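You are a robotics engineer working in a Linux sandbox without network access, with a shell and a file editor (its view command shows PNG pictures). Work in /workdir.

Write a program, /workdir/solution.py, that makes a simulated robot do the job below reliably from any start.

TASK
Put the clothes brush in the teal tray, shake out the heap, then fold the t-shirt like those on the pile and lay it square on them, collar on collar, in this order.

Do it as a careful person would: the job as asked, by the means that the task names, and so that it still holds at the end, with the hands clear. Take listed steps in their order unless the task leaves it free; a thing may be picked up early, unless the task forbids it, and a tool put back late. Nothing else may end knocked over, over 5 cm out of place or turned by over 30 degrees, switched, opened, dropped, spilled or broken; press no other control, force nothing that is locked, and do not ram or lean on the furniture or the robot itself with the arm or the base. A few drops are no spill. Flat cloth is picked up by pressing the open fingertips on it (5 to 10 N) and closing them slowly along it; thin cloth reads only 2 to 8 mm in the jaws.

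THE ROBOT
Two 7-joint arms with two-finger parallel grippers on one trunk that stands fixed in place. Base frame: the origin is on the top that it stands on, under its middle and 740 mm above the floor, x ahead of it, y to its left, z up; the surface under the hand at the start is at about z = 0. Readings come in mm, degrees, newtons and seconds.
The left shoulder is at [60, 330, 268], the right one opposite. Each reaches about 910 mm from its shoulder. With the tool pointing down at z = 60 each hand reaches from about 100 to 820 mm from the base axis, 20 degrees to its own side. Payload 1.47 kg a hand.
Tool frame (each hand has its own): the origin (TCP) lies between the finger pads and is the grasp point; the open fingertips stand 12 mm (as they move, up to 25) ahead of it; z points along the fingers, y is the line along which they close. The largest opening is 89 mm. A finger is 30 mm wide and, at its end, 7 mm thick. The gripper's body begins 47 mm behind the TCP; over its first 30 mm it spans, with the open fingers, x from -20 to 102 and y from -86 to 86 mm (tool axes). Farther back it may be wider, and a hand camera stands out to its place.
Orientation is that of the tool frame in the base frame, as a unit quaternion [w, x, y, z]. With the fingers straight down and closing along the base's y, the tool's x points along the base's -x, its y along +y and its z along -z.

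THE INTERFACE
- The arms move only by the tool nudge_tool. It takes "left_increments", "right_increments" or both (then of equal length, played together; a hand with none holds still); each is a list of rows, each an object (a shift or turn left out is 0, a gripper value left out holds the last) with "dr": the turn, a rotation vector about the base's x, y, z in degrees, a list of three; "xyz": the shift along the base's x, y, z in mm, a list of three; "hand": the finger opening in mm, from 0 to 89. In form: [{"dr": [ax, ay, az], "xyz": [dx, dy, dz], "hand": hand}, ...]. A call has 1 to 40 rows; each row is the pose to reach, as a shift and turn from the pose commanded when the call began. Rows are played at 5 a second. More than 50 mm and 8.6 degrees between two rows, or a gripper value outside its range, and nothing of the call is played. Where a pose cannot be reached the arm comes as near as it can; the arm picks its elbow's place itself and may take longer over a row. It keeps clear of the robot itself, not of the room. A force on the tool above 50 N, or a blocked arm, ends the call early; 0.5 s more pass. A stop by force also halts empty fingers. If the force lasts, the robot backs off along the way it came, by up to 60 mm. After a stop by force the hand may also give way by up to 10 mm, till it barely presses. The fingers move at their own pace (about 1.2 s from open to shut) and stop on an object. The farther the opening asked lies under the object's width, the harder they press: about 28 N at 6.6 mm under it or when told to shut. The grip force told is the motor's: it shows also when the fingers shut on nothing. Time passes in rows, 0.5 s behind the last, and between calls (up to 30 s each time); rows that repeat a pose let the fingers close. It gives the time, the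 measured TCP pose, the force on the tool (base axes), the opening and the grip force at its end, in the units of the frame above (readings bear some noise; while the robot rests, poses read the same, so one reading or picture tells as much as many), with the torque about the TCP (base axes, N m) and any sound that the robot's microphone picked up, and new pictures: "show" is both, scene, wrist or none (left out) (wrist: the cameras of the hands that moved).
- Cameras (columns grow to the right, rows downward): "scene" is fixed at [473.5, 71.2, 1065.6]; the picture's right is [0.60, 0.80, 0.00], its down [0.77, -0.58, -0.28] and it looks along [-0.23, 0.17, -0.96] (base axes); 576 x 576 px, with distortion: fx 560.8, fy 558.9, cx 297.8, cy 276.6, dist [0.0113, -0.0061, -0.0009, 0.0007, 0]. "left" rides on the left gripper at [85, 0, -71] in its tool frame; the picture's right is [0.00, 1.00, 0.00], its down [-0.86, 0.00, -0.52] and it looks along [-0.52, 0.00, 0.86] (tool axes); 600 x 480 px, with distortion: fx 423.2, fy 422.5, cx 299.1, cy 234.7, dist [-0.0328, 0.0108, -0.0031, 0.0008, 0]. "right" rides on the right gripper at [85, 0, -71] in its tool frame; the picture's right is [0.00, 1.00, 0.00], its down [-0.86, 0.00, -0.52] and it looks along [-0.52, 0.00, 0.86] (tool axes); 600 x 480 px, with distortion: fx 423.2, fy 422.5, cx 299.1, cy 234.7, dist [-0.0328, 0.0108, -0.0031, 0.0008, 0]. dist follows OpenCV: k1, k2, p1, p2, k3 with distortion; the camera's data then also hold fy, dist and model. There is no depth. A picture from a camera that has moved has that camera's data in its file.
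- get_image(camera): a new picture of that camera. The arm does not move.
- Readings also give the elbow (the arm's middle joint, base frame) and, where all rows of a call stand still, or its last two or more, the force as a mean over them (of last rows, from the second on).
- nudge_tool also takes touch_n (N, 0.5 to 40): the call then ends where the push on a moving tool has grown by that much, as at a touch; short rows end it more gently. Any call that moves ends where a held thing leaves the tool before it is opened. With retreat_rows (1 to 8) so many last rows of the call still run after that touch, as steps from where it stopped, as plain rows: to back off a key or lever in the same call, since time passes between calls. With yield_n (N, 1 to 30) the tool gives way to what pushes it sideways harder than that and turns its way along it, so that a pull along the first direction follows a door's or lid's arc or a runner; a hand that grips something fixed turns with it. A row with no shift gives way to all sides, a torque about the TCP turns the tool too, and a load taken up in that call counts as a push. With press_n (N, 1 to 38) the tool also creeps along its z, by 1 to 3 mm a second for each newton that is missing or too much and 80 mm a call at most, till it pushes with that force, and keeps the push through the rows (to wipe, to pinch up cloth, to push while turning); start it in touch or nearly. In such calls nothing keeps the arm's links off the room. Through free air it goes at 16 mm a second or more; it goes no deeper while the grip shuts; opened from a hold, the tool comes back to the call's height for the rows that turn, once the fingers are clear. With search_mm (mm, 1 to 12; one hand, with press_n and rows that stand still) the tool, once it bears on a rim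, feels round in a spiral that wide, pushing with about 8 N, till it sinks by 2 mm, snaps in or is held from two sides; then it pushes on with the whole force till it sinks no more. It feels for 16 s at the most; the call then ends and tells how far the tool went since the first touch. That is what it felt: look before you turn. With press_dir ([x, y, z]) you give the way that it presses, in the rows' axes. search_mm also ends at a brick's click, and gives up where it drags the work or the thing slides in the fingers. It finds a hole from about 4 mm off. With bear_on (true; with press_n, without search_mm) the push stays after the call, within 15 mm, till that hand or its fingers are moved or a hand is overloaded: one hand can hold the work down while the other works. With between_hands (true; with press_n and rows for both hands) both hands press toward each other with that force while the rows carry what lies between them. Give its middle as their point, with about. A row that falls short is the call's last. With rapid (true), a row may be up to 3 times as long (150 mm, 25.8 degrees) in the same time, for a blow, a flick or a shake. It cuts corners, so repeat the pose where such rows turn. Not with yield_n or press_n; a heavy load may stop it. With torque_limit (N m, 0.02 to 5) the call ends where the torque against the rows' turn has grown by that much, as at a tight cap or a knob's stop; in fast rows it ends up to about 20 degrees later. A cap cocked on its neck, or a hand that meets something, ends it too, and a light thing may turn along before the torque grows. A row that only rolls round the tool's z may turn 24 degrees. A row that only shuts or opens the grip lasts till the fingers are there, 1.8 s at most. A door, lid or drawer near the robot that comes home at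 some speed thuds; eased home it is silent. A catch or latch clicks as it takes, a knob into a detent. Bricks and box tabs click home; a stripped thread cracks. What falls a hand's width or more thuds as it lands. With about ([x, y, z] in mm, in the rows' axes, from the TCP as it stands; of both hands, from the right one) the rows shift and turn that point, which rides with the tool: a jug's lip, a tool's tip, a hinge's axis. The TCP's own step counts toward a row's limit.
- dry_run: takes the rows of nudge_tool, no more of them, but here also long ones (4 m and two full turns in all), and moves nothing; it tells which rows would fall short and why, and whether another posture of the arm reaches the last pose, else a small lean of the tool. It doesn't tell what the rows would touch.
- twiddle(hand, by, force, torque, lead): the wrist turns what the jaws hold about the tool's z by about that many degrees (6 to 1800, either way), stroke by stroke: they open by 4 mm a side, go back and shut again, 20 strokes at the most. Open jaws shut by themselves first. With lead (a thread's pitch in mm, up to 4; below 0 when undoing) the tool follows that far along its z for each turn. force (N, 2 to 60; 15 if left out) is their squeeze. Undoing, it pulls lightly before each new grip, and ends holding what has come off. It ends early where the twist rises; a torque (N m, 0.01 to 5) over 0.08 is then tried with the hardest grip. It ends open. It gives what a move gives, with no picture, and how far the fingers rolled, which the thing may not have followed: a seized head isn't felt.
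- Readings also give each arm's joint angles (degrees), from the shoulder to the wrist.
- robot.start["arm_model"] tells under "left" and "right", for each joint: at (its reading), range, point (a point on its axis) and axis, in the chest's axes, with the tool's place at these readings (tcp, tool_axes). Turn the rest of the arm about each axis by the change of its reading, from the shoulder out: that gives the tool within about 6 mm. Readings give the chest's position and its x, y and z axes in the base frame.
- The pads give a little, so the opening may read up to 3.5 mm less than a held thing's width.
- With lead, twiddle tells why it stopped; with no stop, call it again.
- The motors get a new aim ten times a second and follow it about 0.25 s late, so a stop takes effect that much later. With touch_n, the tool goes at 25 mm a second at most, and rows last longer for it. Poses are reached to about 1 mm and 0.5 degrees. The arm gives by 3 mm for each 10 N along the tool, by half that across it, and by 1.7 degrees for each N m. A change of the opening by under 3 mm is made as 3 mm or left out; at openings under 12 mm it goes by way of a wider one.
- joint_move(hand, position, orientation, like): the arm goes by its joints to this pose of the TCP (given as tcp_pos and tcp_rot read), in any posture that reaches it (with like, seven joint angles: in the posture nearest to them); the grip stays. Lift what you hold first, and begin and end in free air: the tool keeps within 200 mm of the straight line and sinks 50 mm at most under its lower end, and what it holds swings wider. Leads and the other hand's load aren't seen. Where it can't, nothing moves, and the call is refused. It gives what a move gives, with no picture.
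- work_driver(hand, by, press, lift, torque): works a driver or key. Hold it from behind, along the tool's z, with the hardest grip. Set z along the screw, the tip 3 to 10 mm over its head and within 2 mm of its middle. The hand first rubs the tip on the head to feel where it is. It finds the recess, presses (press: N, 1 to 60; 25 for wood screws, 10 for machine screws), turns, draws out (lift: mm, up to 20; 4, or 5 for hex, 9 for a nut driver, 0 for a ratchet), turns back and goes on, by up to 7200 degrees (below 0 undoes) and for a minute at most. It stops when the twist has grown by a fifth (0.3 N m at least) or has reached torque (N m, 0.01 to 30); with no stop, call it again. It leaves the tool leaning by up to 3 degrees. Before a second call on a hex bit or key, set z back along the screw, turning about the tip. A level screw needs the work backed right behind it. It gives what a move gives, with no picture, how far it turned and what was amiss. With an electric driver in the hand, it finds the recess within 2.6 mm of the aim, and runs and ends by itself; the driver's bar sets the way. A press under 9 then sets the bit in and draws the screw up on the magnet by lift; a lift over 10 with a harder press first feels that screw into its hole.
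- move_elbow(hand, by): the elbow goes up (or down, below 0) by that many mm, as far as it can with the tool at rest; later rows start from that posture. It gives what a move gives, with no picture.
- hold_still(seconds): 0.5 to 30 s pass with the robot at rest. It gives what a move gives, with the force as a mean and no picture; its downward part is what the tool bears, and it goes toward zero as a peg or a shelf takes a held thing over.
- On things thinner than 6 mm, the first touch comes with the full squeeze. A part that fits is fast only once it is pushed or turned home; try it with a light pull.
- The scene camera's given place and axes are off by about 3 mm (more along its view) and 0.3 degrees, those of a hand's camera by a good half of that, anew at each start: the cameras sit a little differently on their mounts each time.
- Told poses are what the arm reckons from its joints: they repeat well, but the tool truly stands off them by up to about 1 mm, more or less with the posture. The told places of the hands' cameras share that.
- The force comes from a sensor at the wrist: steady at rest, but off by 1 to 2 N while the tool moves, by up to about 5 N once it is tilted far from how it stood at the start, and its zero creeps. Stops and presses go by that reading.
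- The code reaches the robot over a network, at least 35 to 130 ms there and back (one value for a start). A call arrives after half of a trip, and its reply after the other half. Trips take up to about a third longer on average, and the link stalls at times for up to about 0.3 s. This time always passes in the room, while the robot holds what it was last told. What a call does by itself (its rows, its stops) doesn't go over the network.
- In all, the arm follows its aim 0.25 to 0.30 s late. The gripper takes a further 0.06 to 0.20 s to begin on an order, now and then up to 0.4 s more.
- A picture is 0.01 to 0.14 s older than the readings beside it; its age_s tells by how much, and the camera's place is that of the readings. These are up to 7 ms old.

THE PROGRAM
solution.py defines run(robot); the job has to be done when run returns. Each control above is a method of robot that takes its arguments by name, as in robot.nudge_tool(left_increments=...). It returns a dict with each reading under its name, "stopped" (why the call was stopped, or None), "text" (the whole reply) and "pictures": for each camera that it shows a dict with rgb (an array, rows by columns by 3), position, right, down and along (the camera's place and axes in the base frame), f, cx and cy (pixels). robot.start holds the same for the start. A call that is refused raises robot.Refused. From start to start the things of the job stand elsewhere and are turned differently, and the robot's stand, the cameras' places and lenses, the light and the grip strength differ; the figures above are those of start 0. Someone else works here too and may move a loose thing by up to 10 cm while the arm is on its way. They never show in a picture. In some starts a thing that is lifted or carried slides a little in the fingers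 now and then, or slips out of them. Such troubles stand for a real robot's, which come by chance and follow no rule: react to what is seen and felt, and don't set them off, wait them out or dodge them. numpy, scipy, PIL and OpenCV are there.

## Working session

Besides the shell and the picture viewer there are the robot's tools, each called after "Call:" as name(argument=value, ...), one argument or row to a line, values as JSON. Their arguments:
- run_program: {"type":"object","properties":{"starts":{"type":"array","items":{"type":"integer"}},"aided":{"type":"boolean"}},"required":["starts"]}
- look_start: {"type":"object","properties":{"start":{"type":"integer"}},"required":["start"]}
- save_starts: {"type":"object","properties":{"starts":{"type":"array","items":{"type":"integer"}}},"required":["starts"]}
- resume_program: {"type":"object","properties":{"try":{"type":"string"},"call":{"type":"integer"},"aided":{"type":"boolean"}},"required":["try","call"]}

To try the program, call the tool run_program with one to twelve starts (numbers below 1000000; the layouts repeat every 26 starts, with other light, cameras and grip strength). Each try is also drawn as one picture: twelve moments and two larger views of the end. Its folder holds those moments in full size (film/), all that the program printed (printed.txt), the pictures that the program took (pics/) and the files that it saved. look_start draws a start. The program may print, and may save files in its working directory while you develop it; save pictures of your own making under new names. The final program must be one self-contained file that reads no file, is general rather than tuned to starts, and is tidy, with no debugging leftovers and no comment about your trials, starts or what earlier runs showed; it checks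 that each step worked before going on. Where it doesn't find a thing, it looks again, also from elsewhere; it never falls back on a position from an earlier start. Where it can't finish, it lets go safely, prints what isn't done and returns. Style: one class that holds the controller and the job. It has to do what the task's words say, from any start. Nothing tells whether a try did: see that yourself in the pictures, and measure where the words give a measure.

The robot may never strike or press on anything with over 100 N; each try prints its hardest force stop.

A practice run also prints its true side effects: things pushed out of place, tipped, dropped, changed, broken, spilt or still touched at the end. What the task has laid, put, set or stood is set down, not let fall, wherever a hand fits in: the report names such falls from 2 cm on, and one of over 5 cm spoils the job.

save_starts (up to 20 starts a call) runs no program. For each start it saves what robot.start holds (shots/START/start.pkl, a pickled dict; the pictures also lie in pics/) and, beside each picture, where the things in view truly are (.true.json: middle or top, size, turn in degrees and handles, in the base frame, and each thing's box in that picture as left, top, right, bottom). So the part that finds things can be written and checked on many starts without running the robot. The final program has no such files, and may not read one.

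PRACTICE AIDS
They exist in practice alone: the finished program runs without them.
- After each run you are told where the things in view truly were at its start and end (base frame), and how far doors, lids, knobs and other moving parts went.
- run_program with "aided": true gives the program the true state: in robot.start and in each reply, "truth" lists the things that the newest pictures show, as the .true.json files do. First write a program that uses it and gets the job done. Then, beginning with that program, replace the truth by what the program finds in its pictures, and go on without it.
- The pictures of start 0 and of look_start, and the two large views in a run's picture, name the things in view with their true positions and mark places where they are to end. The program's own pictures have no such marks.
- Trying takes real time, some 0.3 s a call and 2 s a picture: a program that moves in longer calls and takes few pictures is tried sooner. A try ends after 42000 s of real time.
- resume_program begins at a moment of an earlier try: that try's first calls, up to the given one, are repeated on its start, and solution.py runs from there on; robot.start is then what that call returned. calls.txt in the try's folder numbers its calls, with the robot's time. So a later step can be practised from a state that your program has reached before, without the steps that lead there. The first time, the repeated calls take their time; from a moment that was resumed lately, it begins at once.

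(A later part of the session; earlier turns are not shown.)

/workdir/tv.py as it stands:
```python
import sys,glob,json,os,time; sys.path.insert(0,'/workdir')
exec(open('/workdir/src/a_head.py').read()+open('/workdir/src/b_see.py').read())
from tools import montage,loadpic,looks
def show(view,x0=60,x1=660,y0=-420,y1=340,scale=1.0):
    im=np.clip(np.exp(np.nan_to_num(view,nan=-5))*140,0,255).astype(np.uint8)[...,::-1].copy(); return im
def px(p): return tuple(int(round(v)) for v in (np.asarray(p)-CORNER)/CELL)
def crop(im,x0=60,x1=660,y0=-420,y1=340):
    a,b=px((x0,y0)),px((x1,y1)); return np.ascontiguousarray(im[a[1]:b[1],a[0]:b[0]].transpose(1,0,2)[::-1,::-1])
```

Call:
run_program(
  starts=[131,136,138,140,141,144,145,147,149,151,153,155],
)

```text
start 131: the program ran to its end; ended at 351 s after 162 calls; force stops 0; side effects: none; picture: runs/028_start131/film.png
truly, at the start (base frame, mm): clothes brush middle [443.0, 247.0, 15.0], turned 84.0 degrees; teal tray top [388.0, 643.0, 4.0], turned 72.0 degrees; orange t-shirt middle [438.0, 11.0, 37.0], its own corners (two of the hem, then the upper outer ends) [[521.0, 2.0, 2.0], [430.0, -15.0, 2.0], [420.0, 113.0, 1.0], [495.0, -63.0, 1.0]], the middle of its top edge [342.0, 75.0, 2.0], 17% lying open; folded orange t-shirt middle [425.0, 436.0, 40.0], turned 94.0 degrees; folded orange t-shirt middle [424.0, 430.0, 19.0], turned 92.0 degrees; shirt board middle [427.0, 435.0, 5.0], turned 93.0 degrees; teal tray middle [388.0, 643.0, 10.0], turned 72.0 degrees
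truly, at the end (base frame, mm): clothes brush middle [388.0, 645.0, 19.0], turned 72.0 degrees; teal tray top [388.0, 643.0, 4.0], turned 72.0 degrees; orange t-shirt middle [431.0, 432.0, 63.0], its own corners (two of the hem, then the upper outer ends) [[320.0, 353.0, 55.0], [323.0, 492.0, 52.0], [400.0, 385.0, 70.0], [396.0, 465.0, 57.0]], the middle of its top edge [318.0, 419.0, 52.0], 27% lying open; folded orange t-shirt middle [425.0, 436.0, 40.0], turned 95.0 degrees

start 136: the program ran to its end; ended at 343 s after 164 calls; force stops 0; side effects: none; picture: runs/028_start136/film.png
truly, at the start (base frame, mm): clothes brush middle [532.0, 262.0, 15.0], turned 82.0 degrees; teal tray top [363.0, 636.0, 4.0], turned 91.0 degrees; orange t-shirt middle [432.0, 29.0, 37.0], its own corners (two of the hem, then the upper outer ends) [[349.0, 38.0, 2.0], [440.0, 55.0, 2.0], [450.0, -73.0, 1.0], [375.0, 103.0, 1.0]], the middle of its top edge [528.0, -35.0, 2.0], 17% lying open; folded orange t-shirt middle [378.0, 445.0, 40.0], turned 98.0 degrees; folded orange t-shirt middle [378.0, 436.0, 19.0], turned 95.0 degrees; shirt board middle [381.0, 444.0, 5.0], turned 97.0 degrees; teal tray middle [363.0, 636.0, 10.0], turned 91.0 degrees
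truly, at the end (base frame, mm): clothes brush middle [364.0, 634.0, 19.0], turned 90.0 degrees; teal tray top [363.0, 636.0, 4.0], turned 91.0 degrees; orange t-shirt middle [390.0, 442.0, 62.0], its own corners (two of the hem, then the upper outer ends) [[306.0, 373.0, 63.0], [271.0, 494.0, 56.0], [363.0, 406.0, 71.0], [366.0, 468.0, 56.0]], the middle of its top edge [267.0, 430.0, 52.0], 29% lying open; folded orange t-shirt middle [378.0, 445.0, 40.0], turned 98.0 degrees

start 138: the program ran to its end; ended at 307 s after 140 calls; force stops 0; side effects: none; picture: runs/028_start138/film.png
truly, at the start (base frame, mm): clothes brush middle [470.0, 274.0, 15.0], turned 89.0 degrees; teal tray top [456.0, 645.0, 4.0], turned 82.0 degrees; orange t-shirt middle [432.0, 29.0, 37.0], its own corners (two of the hem, then the upper outer ends) [[349.0, 38.0, 2.0], [440.0, 55.0, 2.0], [450.0, -73.0, 1.0], [375.0, 103.0, 1.0]], the middle of its top edge [528.0, -35.0, 2.0], 17% lying open; folded orange t-shirt middle [396.0, 442.0, 40.0], turned 97.0 degrees; folded orange t-shirt middle [395.0, 434.0, 19.0], turned 94.0 degrees; shirt board middle [398.0, 442.0, 5.0], turned 96.0 degrees; teal tray middle [456.0, 645.0, 10.0], turned 82.0 degrees; yellow duster middle [118.0, 658.0, 22.0], its own corners [[-4.0, 639.0, 21.0], [58.0, 664.0, 0.0], [226.0, 642.0, 2.0], [251.0, 664.0, 25.0]], 20% lying open
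truly, at the end (base frame, mm): clothes brush middle [456.0, 644.0, 19.0], turned 81.0 degrees; teal tray top [456.0, 645.0, 4.0], turned 82.0 degrees; orange t-shirt middle [407.0, 445.0, 61.0], its own corners (two of the hem, then the upper outer ends) [[301.0, 386.0, 55.0], [277.0, 512.0, 60.0], [385.0, 406.0, 69.0], [372.0, 466.0, 56.0]], the middle of its top edge [287.0, 434.0, 52.0], 29% lying open; folded orange t-shirt middle [396.0, 442.0, 40.0], turned 97.0 degrees

start 140: the program ran to its end; ended at 282 s after 133 calls; force stops 0; side effects: none; picture: runs/028_start140/film.png
truly, at the start (base frame, mm): clothes brush middle [463.0, 252.0, 15.0], turned 84.0 degrees; teal tray top [355.0, 632.0, 4.0], turned 89.0 degrees; orange t-shirt middle [429.0, -3.0, 38.0], its own corners (two of the hem, then the upper outer ends) [[453.0, -59.0, 4.0], [410.0, -17.0, 2.0], [443.0, 117.0, 1.0], [499.0, -8.0, 1.0]], the middle of its top edge [432.0, 22.0, 68.0], 16% lying open; folded orange t-shirt middle [390.0, 442.0, 40.0], turned 87.0 degrees; folded orange t-shirt middle [393.0, 441.0, 19.0], turned 85.0 degrees; shirt board middle [392.0, 440.0, 5.0], turned 86.0 degrees; teal tray middle [355.0, 632.0, 10.0], turned 89.0 degrees; yellow duster middle [118.0, 658.0, 22.0], its own corners [[-4.0, 639.0, 21.0], [58.0, 664.0, 0.0], [226.0, 642.0, 2.0], [251.0, 664.0, 25.0]], 20% lying open
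truly, at the end (base frame, mm): clothes brush middle [356.0, 629.0, 19.0], turned 89.0 degrees; teal tray top [355.0, 632.0, 4.0], turned 89.0 degrees; orange t-shirt middle [407.0, 433.0, 63.0], its own corners (two of the hem, then the upper outer ends) [[318.0, 382.0, 68.0], [289.0, 520.0, 52.0], [382.0, 389.0, 70.0], [387.0, 464.0, 57.0]], the middle of its top edge [293.0, 425.0, 52.0], 27% lying open; folded orange t-shirt middle [390.0, 442.0, 40.0], turned 87.0 degrees

start 141: the program ran to its end; ended at 764 s after 353 calls; force stops 0; side effects: none; picture: runs/028_start141/film.png
truly, at the start (base frame, mm): clothes brush middle [462.0, 255.0, 15.0], turned 120.0 degrees; teal tray top [435.0, 645.0, 4.0], turned 90.0 degrees; orange t-shirt middle [441.0, 43.0, 38.0], its own corners (two of the hem, then the upper outer ends) [[417.0, 99.0, 4.0], [460.0, 57.0, 2.0], [427.0, -77.0, 1.0], [371.0, 48.0, 1.0]], the middle of its top edge [438.0, 18.0, 68.0], 16% lying open; folded orange t-shirt middle [411.0, 459.0, 40.0], turned 93.0 degrees; folded orange t-shirt middle [413.0, 455.0, 19.0], turned 90.0 degrees; shirt board middle [414.0, 458.0, 5.0], turned 91.0 degrees; teal tray middle [435.0, 645.0, 10.0], turned 90.0 degrees; yellow duster middle [118.0, 658.0, 22.0], its own corners [[-4.0, 639.0, 21.0], [58.0, 664.0, 0.0], [226.0, 642.0, 2.0], [251.0, 664.0, 25.0]], 20% lying open
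truly, at the end (base frame, mm): clothes brush middle [436.0, 641.0, 19.0], turned 89.0 degrees; teal tray top [435.0, 645.0, 4.0], turned 90.0 degrees; orange t-shirt middle [420.0, 457.0, 63.0], its own corners (two of the hem, then the upper outer ends) [[334.0, 420.0, 64.0], [325.0, 523.0, 52.0], [367.0, 418.0, 75.0], [375.0, 483.0, 57.0]], the middle of its top edge [302.0, 458.0, 52.0], 27% lying open; folded orange t-shirt middle [411.0, 459.0, 40.0], turned 93.0 degrees

start 144: the program ran to its end; ended at 382 s after 188 calls; force stops 0; side effects: none; picture: runs/028_start144/film.png
truly, at the start (base frame, mm): clothes brush middle [463.0, 263.0, 15.0], turned 73.0 degrees; teal tray top [401.0, 636.0, 4.0], turned 93.0 degrees; orange t-shirt middle [441.0, 43.0, 38.0], its own corners (two of the hem, then the upper outer ends) [[417.0, 99.0, 4.0], [460.0, 57.0, 2.0], [427.0, -77.0, 1.0], [371.0, 48.0, 1.0]], the middle of its top edge [438.0, 18.0, 68.0], 16% lying open; folded orange t-shirt middle [428.0, 454.0, 40.0], turned 90.0 degrees; folded orange t-shirt middle [431.0, 451.0, 19.0], turned 87.0 degrees; shirt board middle [430.0, 453.0, 5.0], turned 88.0 degrees; teal tray middle [401.0, 636.0, 10.0], turned 93.0 degrees
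truly, at the end (base frame, mm): clothes brush middle [401.0, 637.0, 19.0], turned 93.0 degrees; teal tray top [401.0, 636.0, 4.0], turned 93.0 degrees; orange t-shirt middle [436.0, 456.0, 63.0], its own corners (two of the hem, then the upper outer ends) [[315.0, 392.0, 56.0], [363.0, 517.0, 67.0], [389.0, 411.0, 76.0], [421.0, 488.0, 56.0]], the middle of its top edge [313.0, 443.0, 52.0], 27% lying open; folded orange t-shirt middle [428.0, 454.0, 40.0], turned 90.0 degrees

start 145: the program ran to its end; ended at 338 s after 157 calls; force stops 0; side effects: none; picture: runs/028_start145/film.png
truly, at the start (base frame, mm): clothes brush middle [541.0, 263.0, 15.0], turned 91.0 degrees; teal tray top [433.0, 628.0, 4.0], turned 78.0 degrees; orange t-shirt middle [438.0, 11.0, 37.0], its own corners (two of the hem, then the upper outer ends) [[521.0, 2.0, 2.0], [430.0, -15.0, 2.0], [420.0, 113.0, 1.0], [495.0, -63.0, 1.0]], the middle of its top edge [342.0, 75.0, 2.0], 17% lying open; folded orange t-shirt middle [364.0, 436.0, 40.0], turned 90.0 degrees; folded orange t-shirt middle [367.0, 434.0, 19.0], turned 87.0 degrees; shirt board middle [367.0, 435.0, 5.0], turned 88.0 degrees; teal tray middle [433.0, 628.0, 10.0], turned 78.0 degrees; yellow duster middle [118.0, 658.0, 22.0], its own corners [[-4.0, 639.0, 21.0], [58.0, 664.0, 0.0], [226.0, 642.0, 2.0], [251.0, 664.0, 25.0]], 20% lying open
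truly, at the end (base frame, mm): clothes brush middle [434.0, 628.0, 19.0], turned 78.0 degrees; teal tray top [433.0, 628.0, 4.0], turned 78.0 degrees; orange t-shirt middle [376.0, 434.0, 62.0], its own corners (two of the hem, then the upper outer ends) [[289.0, 386.0, 67.0], [268.0, 500.0, 54.0], [331.0, 393.0, 72.0], [338.0, 476.0, 59.0]], the middle of its top edge [261.0, 428.0, 52.0], 27% lying open; folded orange t-shirt middle [365.0, 436.0, 40.0], turned 90.0 degrees

start 147: the program ran to its end; ended at 300 s after 144 calls; force stops 0; side effects: none; picture: runs/028_start147/film.png
truly, at the start (base frame, mm): clothes brush middle [453.0, 259.0, 15.0], turned 88.0 degrees; teal tray top [489.0, 636.0, 4.0], turned 90.0 degrees; orange t-shirt middle [438.0, 11.0, 37.0], its own corners (two of the hem, then the upper outer ends) [[521.0, 2.0, 2.0], [430.0, -15.0, 2.0], [420.0, 113.0, 1.0], [495.0, -63.0, 1.0]], the middle of its top edge [342.0, 75.0, 2.0], 17% lying open; folded orange t-shirt middle [377.0, 453.0, 40.0], turned 91.0 degrees; folded orange t-shirt middle [379.0, 450.0, 19.0], turned 88.0 degrees; shirt board middle [379.0, 452.0, 5.0], turned 89.0 degrees; teal tray middle [489.0, 636.0, 10.0], turned 90.0 degrees
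truly, at the end (base frame, mm): clothes brush middle [489.0, 636.0, 19.0], turned 90.0 degrees; teal tray top [489.0, 636.0, 4.0], turned 90.0 degrees; orange t-shirt middle [388.0, 456.0, 63.0], its own corners (two of the hem, then the upper outer ends) [[287.0, 397.0, 58.0], [275.0, 520.0, 57.0], [343.0, 408.0, 70.0], [377.0, 500.0, 60.0]], the middle of its top edge [268.0, 450.0, 52.0], 27% lying open; folded orange t-shirt middle [377.0, 453.0, 40.0], turned 91.0 degrees

start 149: the program ran to its end; ended at 294 s after 140 calls; force stops 0; side effects: none; picture: runs/028_start149/film.png
truly, at the start (base frame, mm): clothes brush middle [479.0, 265.0, 15.0], turned 116.0 degrees; teal tray top [429.0, 645.0, 4.0], turned 89.0 degrees; orange t-shirt middle [432.0, 29.0, 37.0], its own corners (two of the hem, then the upper outer ends) [[349.0, 38.0, 2.0], [440.0, 55.0, 2.0], [450.0, -73.0, 1.0], [375.0, 103.0, 1.0]], the middle of its top edge [528.0, -35.0, 2.0], 17% lying open; folded orange t-shirt middle [345.0, 454.0, 40.0], turned 91.0 degrees; folded orange t-shirt middle [348.0, 450.0, 19.0], turned 89.0 degrees; shirt board middle [348.0, 453.0, 5.0], turned 90.0 degrees; teal tray middle [429.0, 645.0, 10.0], turned 89.0 degrees
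truly, at the end (base frame, mm): clothes brush middle [430.0, 645.0, 19.0], turned 90.0 degrees; teal tray top [429.0, 645.0, 4.0], turned 89.0 degrees; orange t-shirt middle [357.0, 454.0, 63.0], its own corners (two of the hem, then the upper outer ends) [[242.0, 389.0, 55.0], [241.0, 520.0, 52.0], [327.0, 407.0, 70.0], [320.0, 484.0, 64.0]], the middle of its top edge [242.0, 448.0, 53.0], 27% lying open; folded orange t-shirt middle [346.0, 454.0, 40.0], turned 91.0 degrees

start 151: the program ran to its end; ended at 366 s after 170 calls; force stops 0; side effects: none; picture: runs/028_start151/film.png
truly, at the start (base frame, mm): clothes brush middle [473.0, 273.0, 15.0], turned 102.0 degrees; teal tray top [417.0, 642.0, 4.0], turned 94.0 degrees; orange t-shirt middle [438.0, 11.0, 37.0], its own corners (two of the hem, then the upper outer ends) [[521.0, 2.0, 2.0], [430.0, -15.0, 2.0], [420.0, 113.0, 1.0], [495.0, -63.0, 1.0]], the middle of its top edge [342.0, 75.0, 2.0], 17% lying open; folded orange t-shirt middle [417.0, 452.0, 40.0], turned 96.0 degrees; folded orange t-shirt middle [416.0, 444.0, 19.0], turned 94.0 degrees; shirt board middle [419.0, 451.0, 5.0], turned 95.0 degrees; teal tray middle [417.0, 642.0, 10.0], turned 94.0 degrees; yellow duster middle [118.0, 658.0, 22.0], its own corners [[-4.0, 639.0, 21.0], [58.0, 664.0, 0.0], [226.0, 642.0, 2.0], [251.0, 664.0, 25.0]], 20% lying open
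truly, at the end (base frame, mm): clothes brush middle [417.0, 639.0, 19.0], turned 94.0 degrees; teal tray top [417.0, 642.0, 4.0], turned 94.0 degrees; orange t-shirt middle [425.0, 451.0, 64.0], its own corners (two of the hem, then the upper outer ends) [[342.0, 404.0, 62.0], [343.0, 512.0, 52.0], [395.0, 407.0, 77.0], [396.0, 486.0, 58.0]], the middle of its top edge [308.0, 436.0, 52.0], 27% lying open; folded orange t-shirt middle [417.0, 452.0, 40.0], turned 96.0 degrees

start 153: the program ran to its end; ended at 319 s after 149 calls; force stops 0; side effects: none; picture: runs/028_start153/film.png
truly, at the start (base frame, mm): clothes brush middle [499.0, 260.0, 15.0], turned 92.0 degrees; teal tray top [362.0, 637.0, 4.0], turned 94.0 degrees; orange t-shirt middle [432.0, 29.0, 37.0], its own corners (two of the hem, then the upper outer ends) [[349.0, 38.0, 2.0], [440.0, 55.0, 2.0], [450.0, -73.0, 1.0], [375.0, 103.0, 1.0]], the middle of its top edge [528.0, -35.0, 2.0], 17% lying open; folded orange t-shirt middle [418.0, 450.0, 40.0], turned 90.0 degrees; folded orange t-shirt middle [421.0, 448.0, 19.0], turned 87.0 degrees; shirt board middle [420.0, 449.0, 5.0], turned 88.0 degrees; teal tray middle [362.0, 637.0, 10.0], turned 94.0 degrees
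truly, at the end (base frame, mm): clothes brush middle [362.0, 637.0, 19.0], turned 94.0 degrees; teal tray top [362.0, 637.0, 4.0], turned 94.0 degrees; orange t-shirt middle [433.0, 454.0, 64.0], its own corners (two of the hem, then the upper outer ends) [[351.0, 414.0, 70.0], [334.0, 511.0, 52.0], [388.0, 413.0, 76.0], [406.0, 483.0, 61.0]], the middle of its top edge [313.0, 457.0, 52.0], 26% lying open; folded orange t-shirt middle [418.0, 450.0, 40.0], turned 90.0 degrees

start 155: the program ran to its end; ended at 286 s after 135 calls; force stops 0; side effects: none; picture: runs/028_start155/film.png
truly, at the start (base frame, mm): clothes brush middle [461.0, 262.0, 15.0], turned 86.0 degrees; teal tray top [407.0, 635.0, 4.0], turned 97.0 degrees; orange t-shirt middle [429.0, -3.0, 38.0], its own corners (two of the hem, then the upper outer ends) [[453.0, -59.0, 4.0], [410.0, -17.0, 2.0], [443.0, 117.0, 1.0], [499.0, -8.0, 1.0]], the middle of its top edge [432.0, 22.0, 68.0], 16% lying open; folded orange t-shirt middle [402.0, 434.0, 40.0], turned 89.0 degrees; folded orange t-shirt middle [404.0, 431.0, 19.0], turned 87.0 degrees; teal tray middle [407.0, 635.0, 10.0], turned 97.0 degrees; shirt board middle [404.0, 433.0, 5.0], turned 88.0 degrees; yellow duster middle [118.0, 658.0, 22.0], its own corners [[-4.0, 639.0, 21.0], [58.0, 664.0, 0.0], [226.0, 642.0, 2.0], [251.0, 664.0, 25.0]], 20% lying open
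truly, at the end (base frame, mm): clothes brush middle [407.0, 634.0, 19.0], turned 97.0 degrees; teal tray top [407.0, 635.0, 4.0], turned 97.0 degrees; orange t-shirt middle [412.0, 435.0, 62.0], its own corners (two of the hem, then the upper outer ends) [[313.0, 376.0, 56.0], [323.0, 511.0, 64.0], [365.0, 405.0, 74.0], [371.0, 454.0, 56.0]], the middle of its top edge [292.0, 433.0, 52.0], 28% lying open; folded orange t-shirt middle [402.0, 434.0, 40.0], turned 89.0 degrees
```

```bash
cd /workdir && md5sum solution.py src_v9/final.py && cat runs/028_start*/printed.txt; python3 t39.py 4 1.2 runs/028_start*
```

```text
e58586bfd11e1c2287cc2d99081b32de  solution.py
e58586bfd11e1c2287cc2d99081b32de  src_v9/final.py
131 true box 240x214 size 228x209 edges [10. -6. -3. -9.] out [11.  2.  2.  4.] print [59. -5.] turn -1 crease 0.0
136 true box 245x224 size 234x213 edges [11.  1. -7. -9.] out [10.  1.  4.  7.] print [62. -3.] turn -4 crease 0.0
138 true box 243x230 size 231x218 edges [12. -1. -2.  1.] out [10.  2.  3.  9.] print [65. -7.] turn -5 crease 0.0
140 true box 246x219 size 232x212 edges [ 16.   4.  -6. -10.] out [6. 7. 6. 2.] print [66. -4.] turn 9 crease 0.0
141 true box 242x217 size 230x208 edges [13. -1.  1. -6.] out [10.  3.  3.  7.] print [59. -4.] turn -6 crease 0.0
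144 seen box 246x210 size 234x204 edges [ 5. -5.  6. -6.] out [10.  2.  4.  2.] print [59. -7.] turn -2 crease 0.0
145 true box 248x216 size 236x208 edges [10.  2. -0. -8.] out [8. 4. 2. 6.] print [61. -3.] turn -1 crease 0.0
147 true box 245x216 size 231x208 edges [12. -1.  6. -1.] out [12.  2.  3.  5.] print [63.  0.] turn 0 crease 0.0
149 true box 239x224 size 229x213 edges [14. -0.  0. -2.] out [8. 1. 6. 6.] print [69. -1.] turn -1 crease 0.0
151 true box 241x212 size 225x208 edges [12. -8.  2. -5.] out [13.  4.  2.  2.] print [56. -3.] turn 0 crease 0.0
153 true box 244x212 size 232x208 edges [14.  2.  8.  0.] out [8. 4. 2. 2.] print [68.  0.] turn -3 crease 0.0
155 true box 248x222 size 234x212 edges [12.  2.  0. -3.] out [11.  3.  4.  7.] print [61. -0.] turn 1 crease 0.0
```

View /workdir/tmp/m.png

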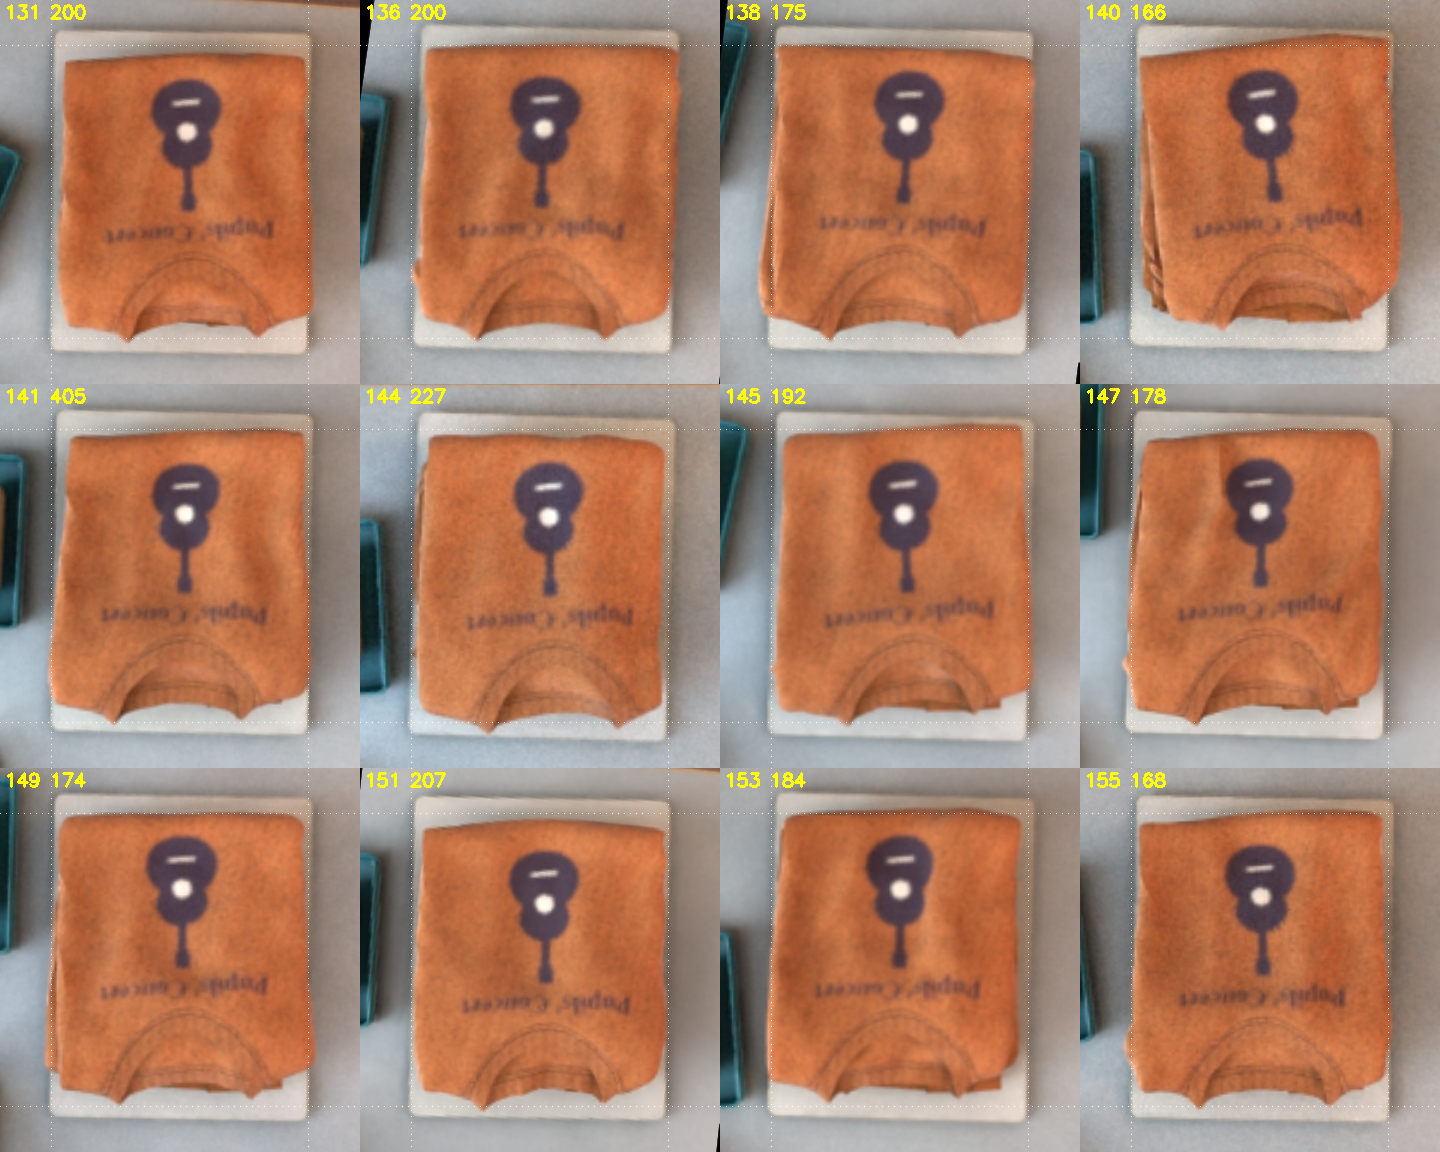

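```bash
cd /workdir && cat t39.py; echo ------; cat t17.py; echo ------; cat t30.py; ls runs | tail -20; ls runs/028_start141 | head -20
```

```text
"""all straight-down looks at the pile: python3 t39.py COLS SCALE dirs"""
from tv import *
exec(open('t29.py').read().split("ims=[];")[0])
ims=[];lab=[];k=float(sys.argv[2])
for d in sys.argv[3:]:
    n=int(d.split('start')[-1]); t=truth_pile(n)
    fs=[f for f in sorted(glob.glob(d+'/pics/*_left.png')) if -0.25<json.load(open(f[:-3]+'json'))['along'][1]<-0.15 and json.load(open(f[:-3]+'json'))['position'][2]>540]
    if not os.environ.get('ALL'): fs=fs[-1:]
    for f in fs:
        p=loadpic(f)
        if t: fr=(np.array(t['centre'][:2]),direction(t['yaw']-90))
        else: fr=see_pile([loadpic(sorted(glob.glob(d+'/pics/*_left.png'))[1])])['frame']
        v=top_view([p],66); m=blobs(morph(cloth_mask(v),cv2.MORPH_OPEN,8))[0]; c=in_frame(fr,GRID[m])
        ends=profile(c,1,range(-90,91,6),3); sides=profile(c,0,range(-90,101,6),3)
        e=np.nanmedian(ends,0); s=np.nanmedian(sides,0)
        out=[e[0]-c[:,0].min(),c[:,0].max()-e[1],s[0]-c[:,1].min(),c[:,1].max()-s[1]]
        pm=blobs(print_mask(v)&m)[0]; q=in_frame(fr,GRID[pm]); u=np.linalg.svd(q-q.mean(0),full_matrices=False)[2][0]
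        print(n,'true' if t else 'seen','box %.0fx%.0f'%tuple(np.ptp(c,axis=0)),'size %.0fx%.0f'%(e[1]-e[0],s[1]-s[0]),'edges',np.round([e[0]+122,e[1]-122,s[0]+107.5,s[1]-107.5]),'out',np.round(out),'print',q.mean(0).round(),'turn',round(wrap(heading(u),180)),'crease %.1f'%creased(v,m,fr,-5,100,85))
        im=local(v,fr,k)
        for sg in (1,-1): im[int(k*(160+sg*122)),::6]=255; im[::6,int(k*(150+sg*107))]=255
        ims.append(im); lab.append(str(n)+' '+os.path.basename(f)[:3])
montage(ims,int(sys.argv[1]),'tmp/m.png',labels=lab)
------
"""slanted last look of the right camera at the stack"""
from tv import *
ims=[];lab=[]
for d in sys.argv[2:]:
    fs=[f for f in sorted(glob.glob(d+'/pics/*_right.png')) if abs(json.load(open(f[:-3]+'json'))['position'][2]-445)<8 and abs(json.load(open(f[:-3]+'json'))['position'][1]+185)<8]
    if not fs: continue
    p=loadpic(fs[-1]); pile=see_pile([loadpic(d+'/pics/'+sorted(f for f in os.listdir(d+'/pics') if f.endswith('left.png'))[1])])
    u,v=project(p,np.r_[pile['middle'],50]); u,v=int(u),int(v)
    im=p['rgb'][max(v-65,0):v+65,max(u-100,0):u+100][::-1,::-1,::-1]
    ims.append(cv2.resize(np.clip(im*1.3,0,255).astype(np.uint8),None,fx=2.6,fy=2.6,interpolation=cv2.INTER_CUBIC)); lab.append(d[5:].replace('start',''))
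montage(ims,int(sys.argv[1]),'tmp/m.png',labels=lab)
------
"""the last N mat views of unaided tries: python3 t30.py N SCALE COLS dirs"""
from tv import *
def looks(d):
    out=[]
    for f in sorted(glob.glob(d+'/pics/*_left.png')):
        g=f.replace('left','right'); 
        if not os.path.exists(g):
            k=int(os.path.basename(f)[:3]); g=f'{d}/pics/{k+1:03d}_right.png'
            if not os.path.exists(g): continue
        a,b=(json.load(open(x[:-3]+'json'))['position'] for x in (f,g))
        if abs(a[1]-345)<8 and abs(b[1]+385)<8 and a[2]>560: out.append((f,g))
    return out
if __name__=='__main__':
    N,k=int(sys.argv[1]),float(sys.argv[2]); rows=[];lab=[]
    for d in sys.argv[4:]:
        row=[]
        for f,g in looks(d)[-N:]:
            im=crop(show(top_view([loadpic(f),loadpic(g)],5)),x0=90,x1=650,y0=-290,y1=290)
            row.append(cv2.resize(im,None,fx=k,fy=k,interpolation=cv2.INTER_AREA if k<1 else cv2.INTER_CUBIC))
        rows.append(np.hstack(row)); lab.append(d.split('start')[-1])
    montage(rows,int(sys.argv[3]),'tmp/m.png',labels=lab)
020_start107
021_start107
022_start107
023_start107
024_start107
025_start107
026_start107
027_start107
028_start131
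028_start136
028_start138
028_start140
028_start141
028_start144
028_start145
028_start147
028_start149
028_start151
028_start153
028_start155
calls.txt
film
film.png
pics
printed.txt
solution.py
```

```bash
cd /workdir && python3 t17.py 4 runs/028_start* && cp tmp/m.png tmp/side.png && python3 t39.py 2 2.6 runs/028_start140 runs/028_start138 && cp tmp/m.png tmp/close.png; ALL=1 python3 t39.py 4 1.2 runs/028_start141 runs/028_start140; cp tmp/m.png tmp/all141.png; wc -l solution.py
```

```text
140 true box 246x219 size 232x212 edges [ 16.   4.  -6. -10.] out [6. 7. 6. 2.] print [66. -4.] turn 9 crease 0.0
138 true box 243x230 size 231x218 edges [12. -1. -2.  1.] out [10.  2.  3.  9.] print [65. -7.] turn -5 crease 0.0
141 true box 244x221 size 230x205 edges [15.  1.  1. -8.] out [12.  2.  2. 14.] print [66. -4.] turn 0 crease 0.0
141 true box 242x217 size 230x208 edges [13. -1.  1. -6.] out [10.  3.  3.  7.] print [59. -4.] turn -6 crease 0.0
140 true box 245x217 size 235x210 edges [ 18.   8.  -6. -10.] out [3. 7. 5. 2.] print [73. -2.] turn 6 crease 0.0
140 true box 246x219 size 232x212 edges [ 16.   4.  -6. -10.] out [6. 7. 6. 2.] print [66. -4.] turn 9 crease 0.0
1130 solution.py
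```

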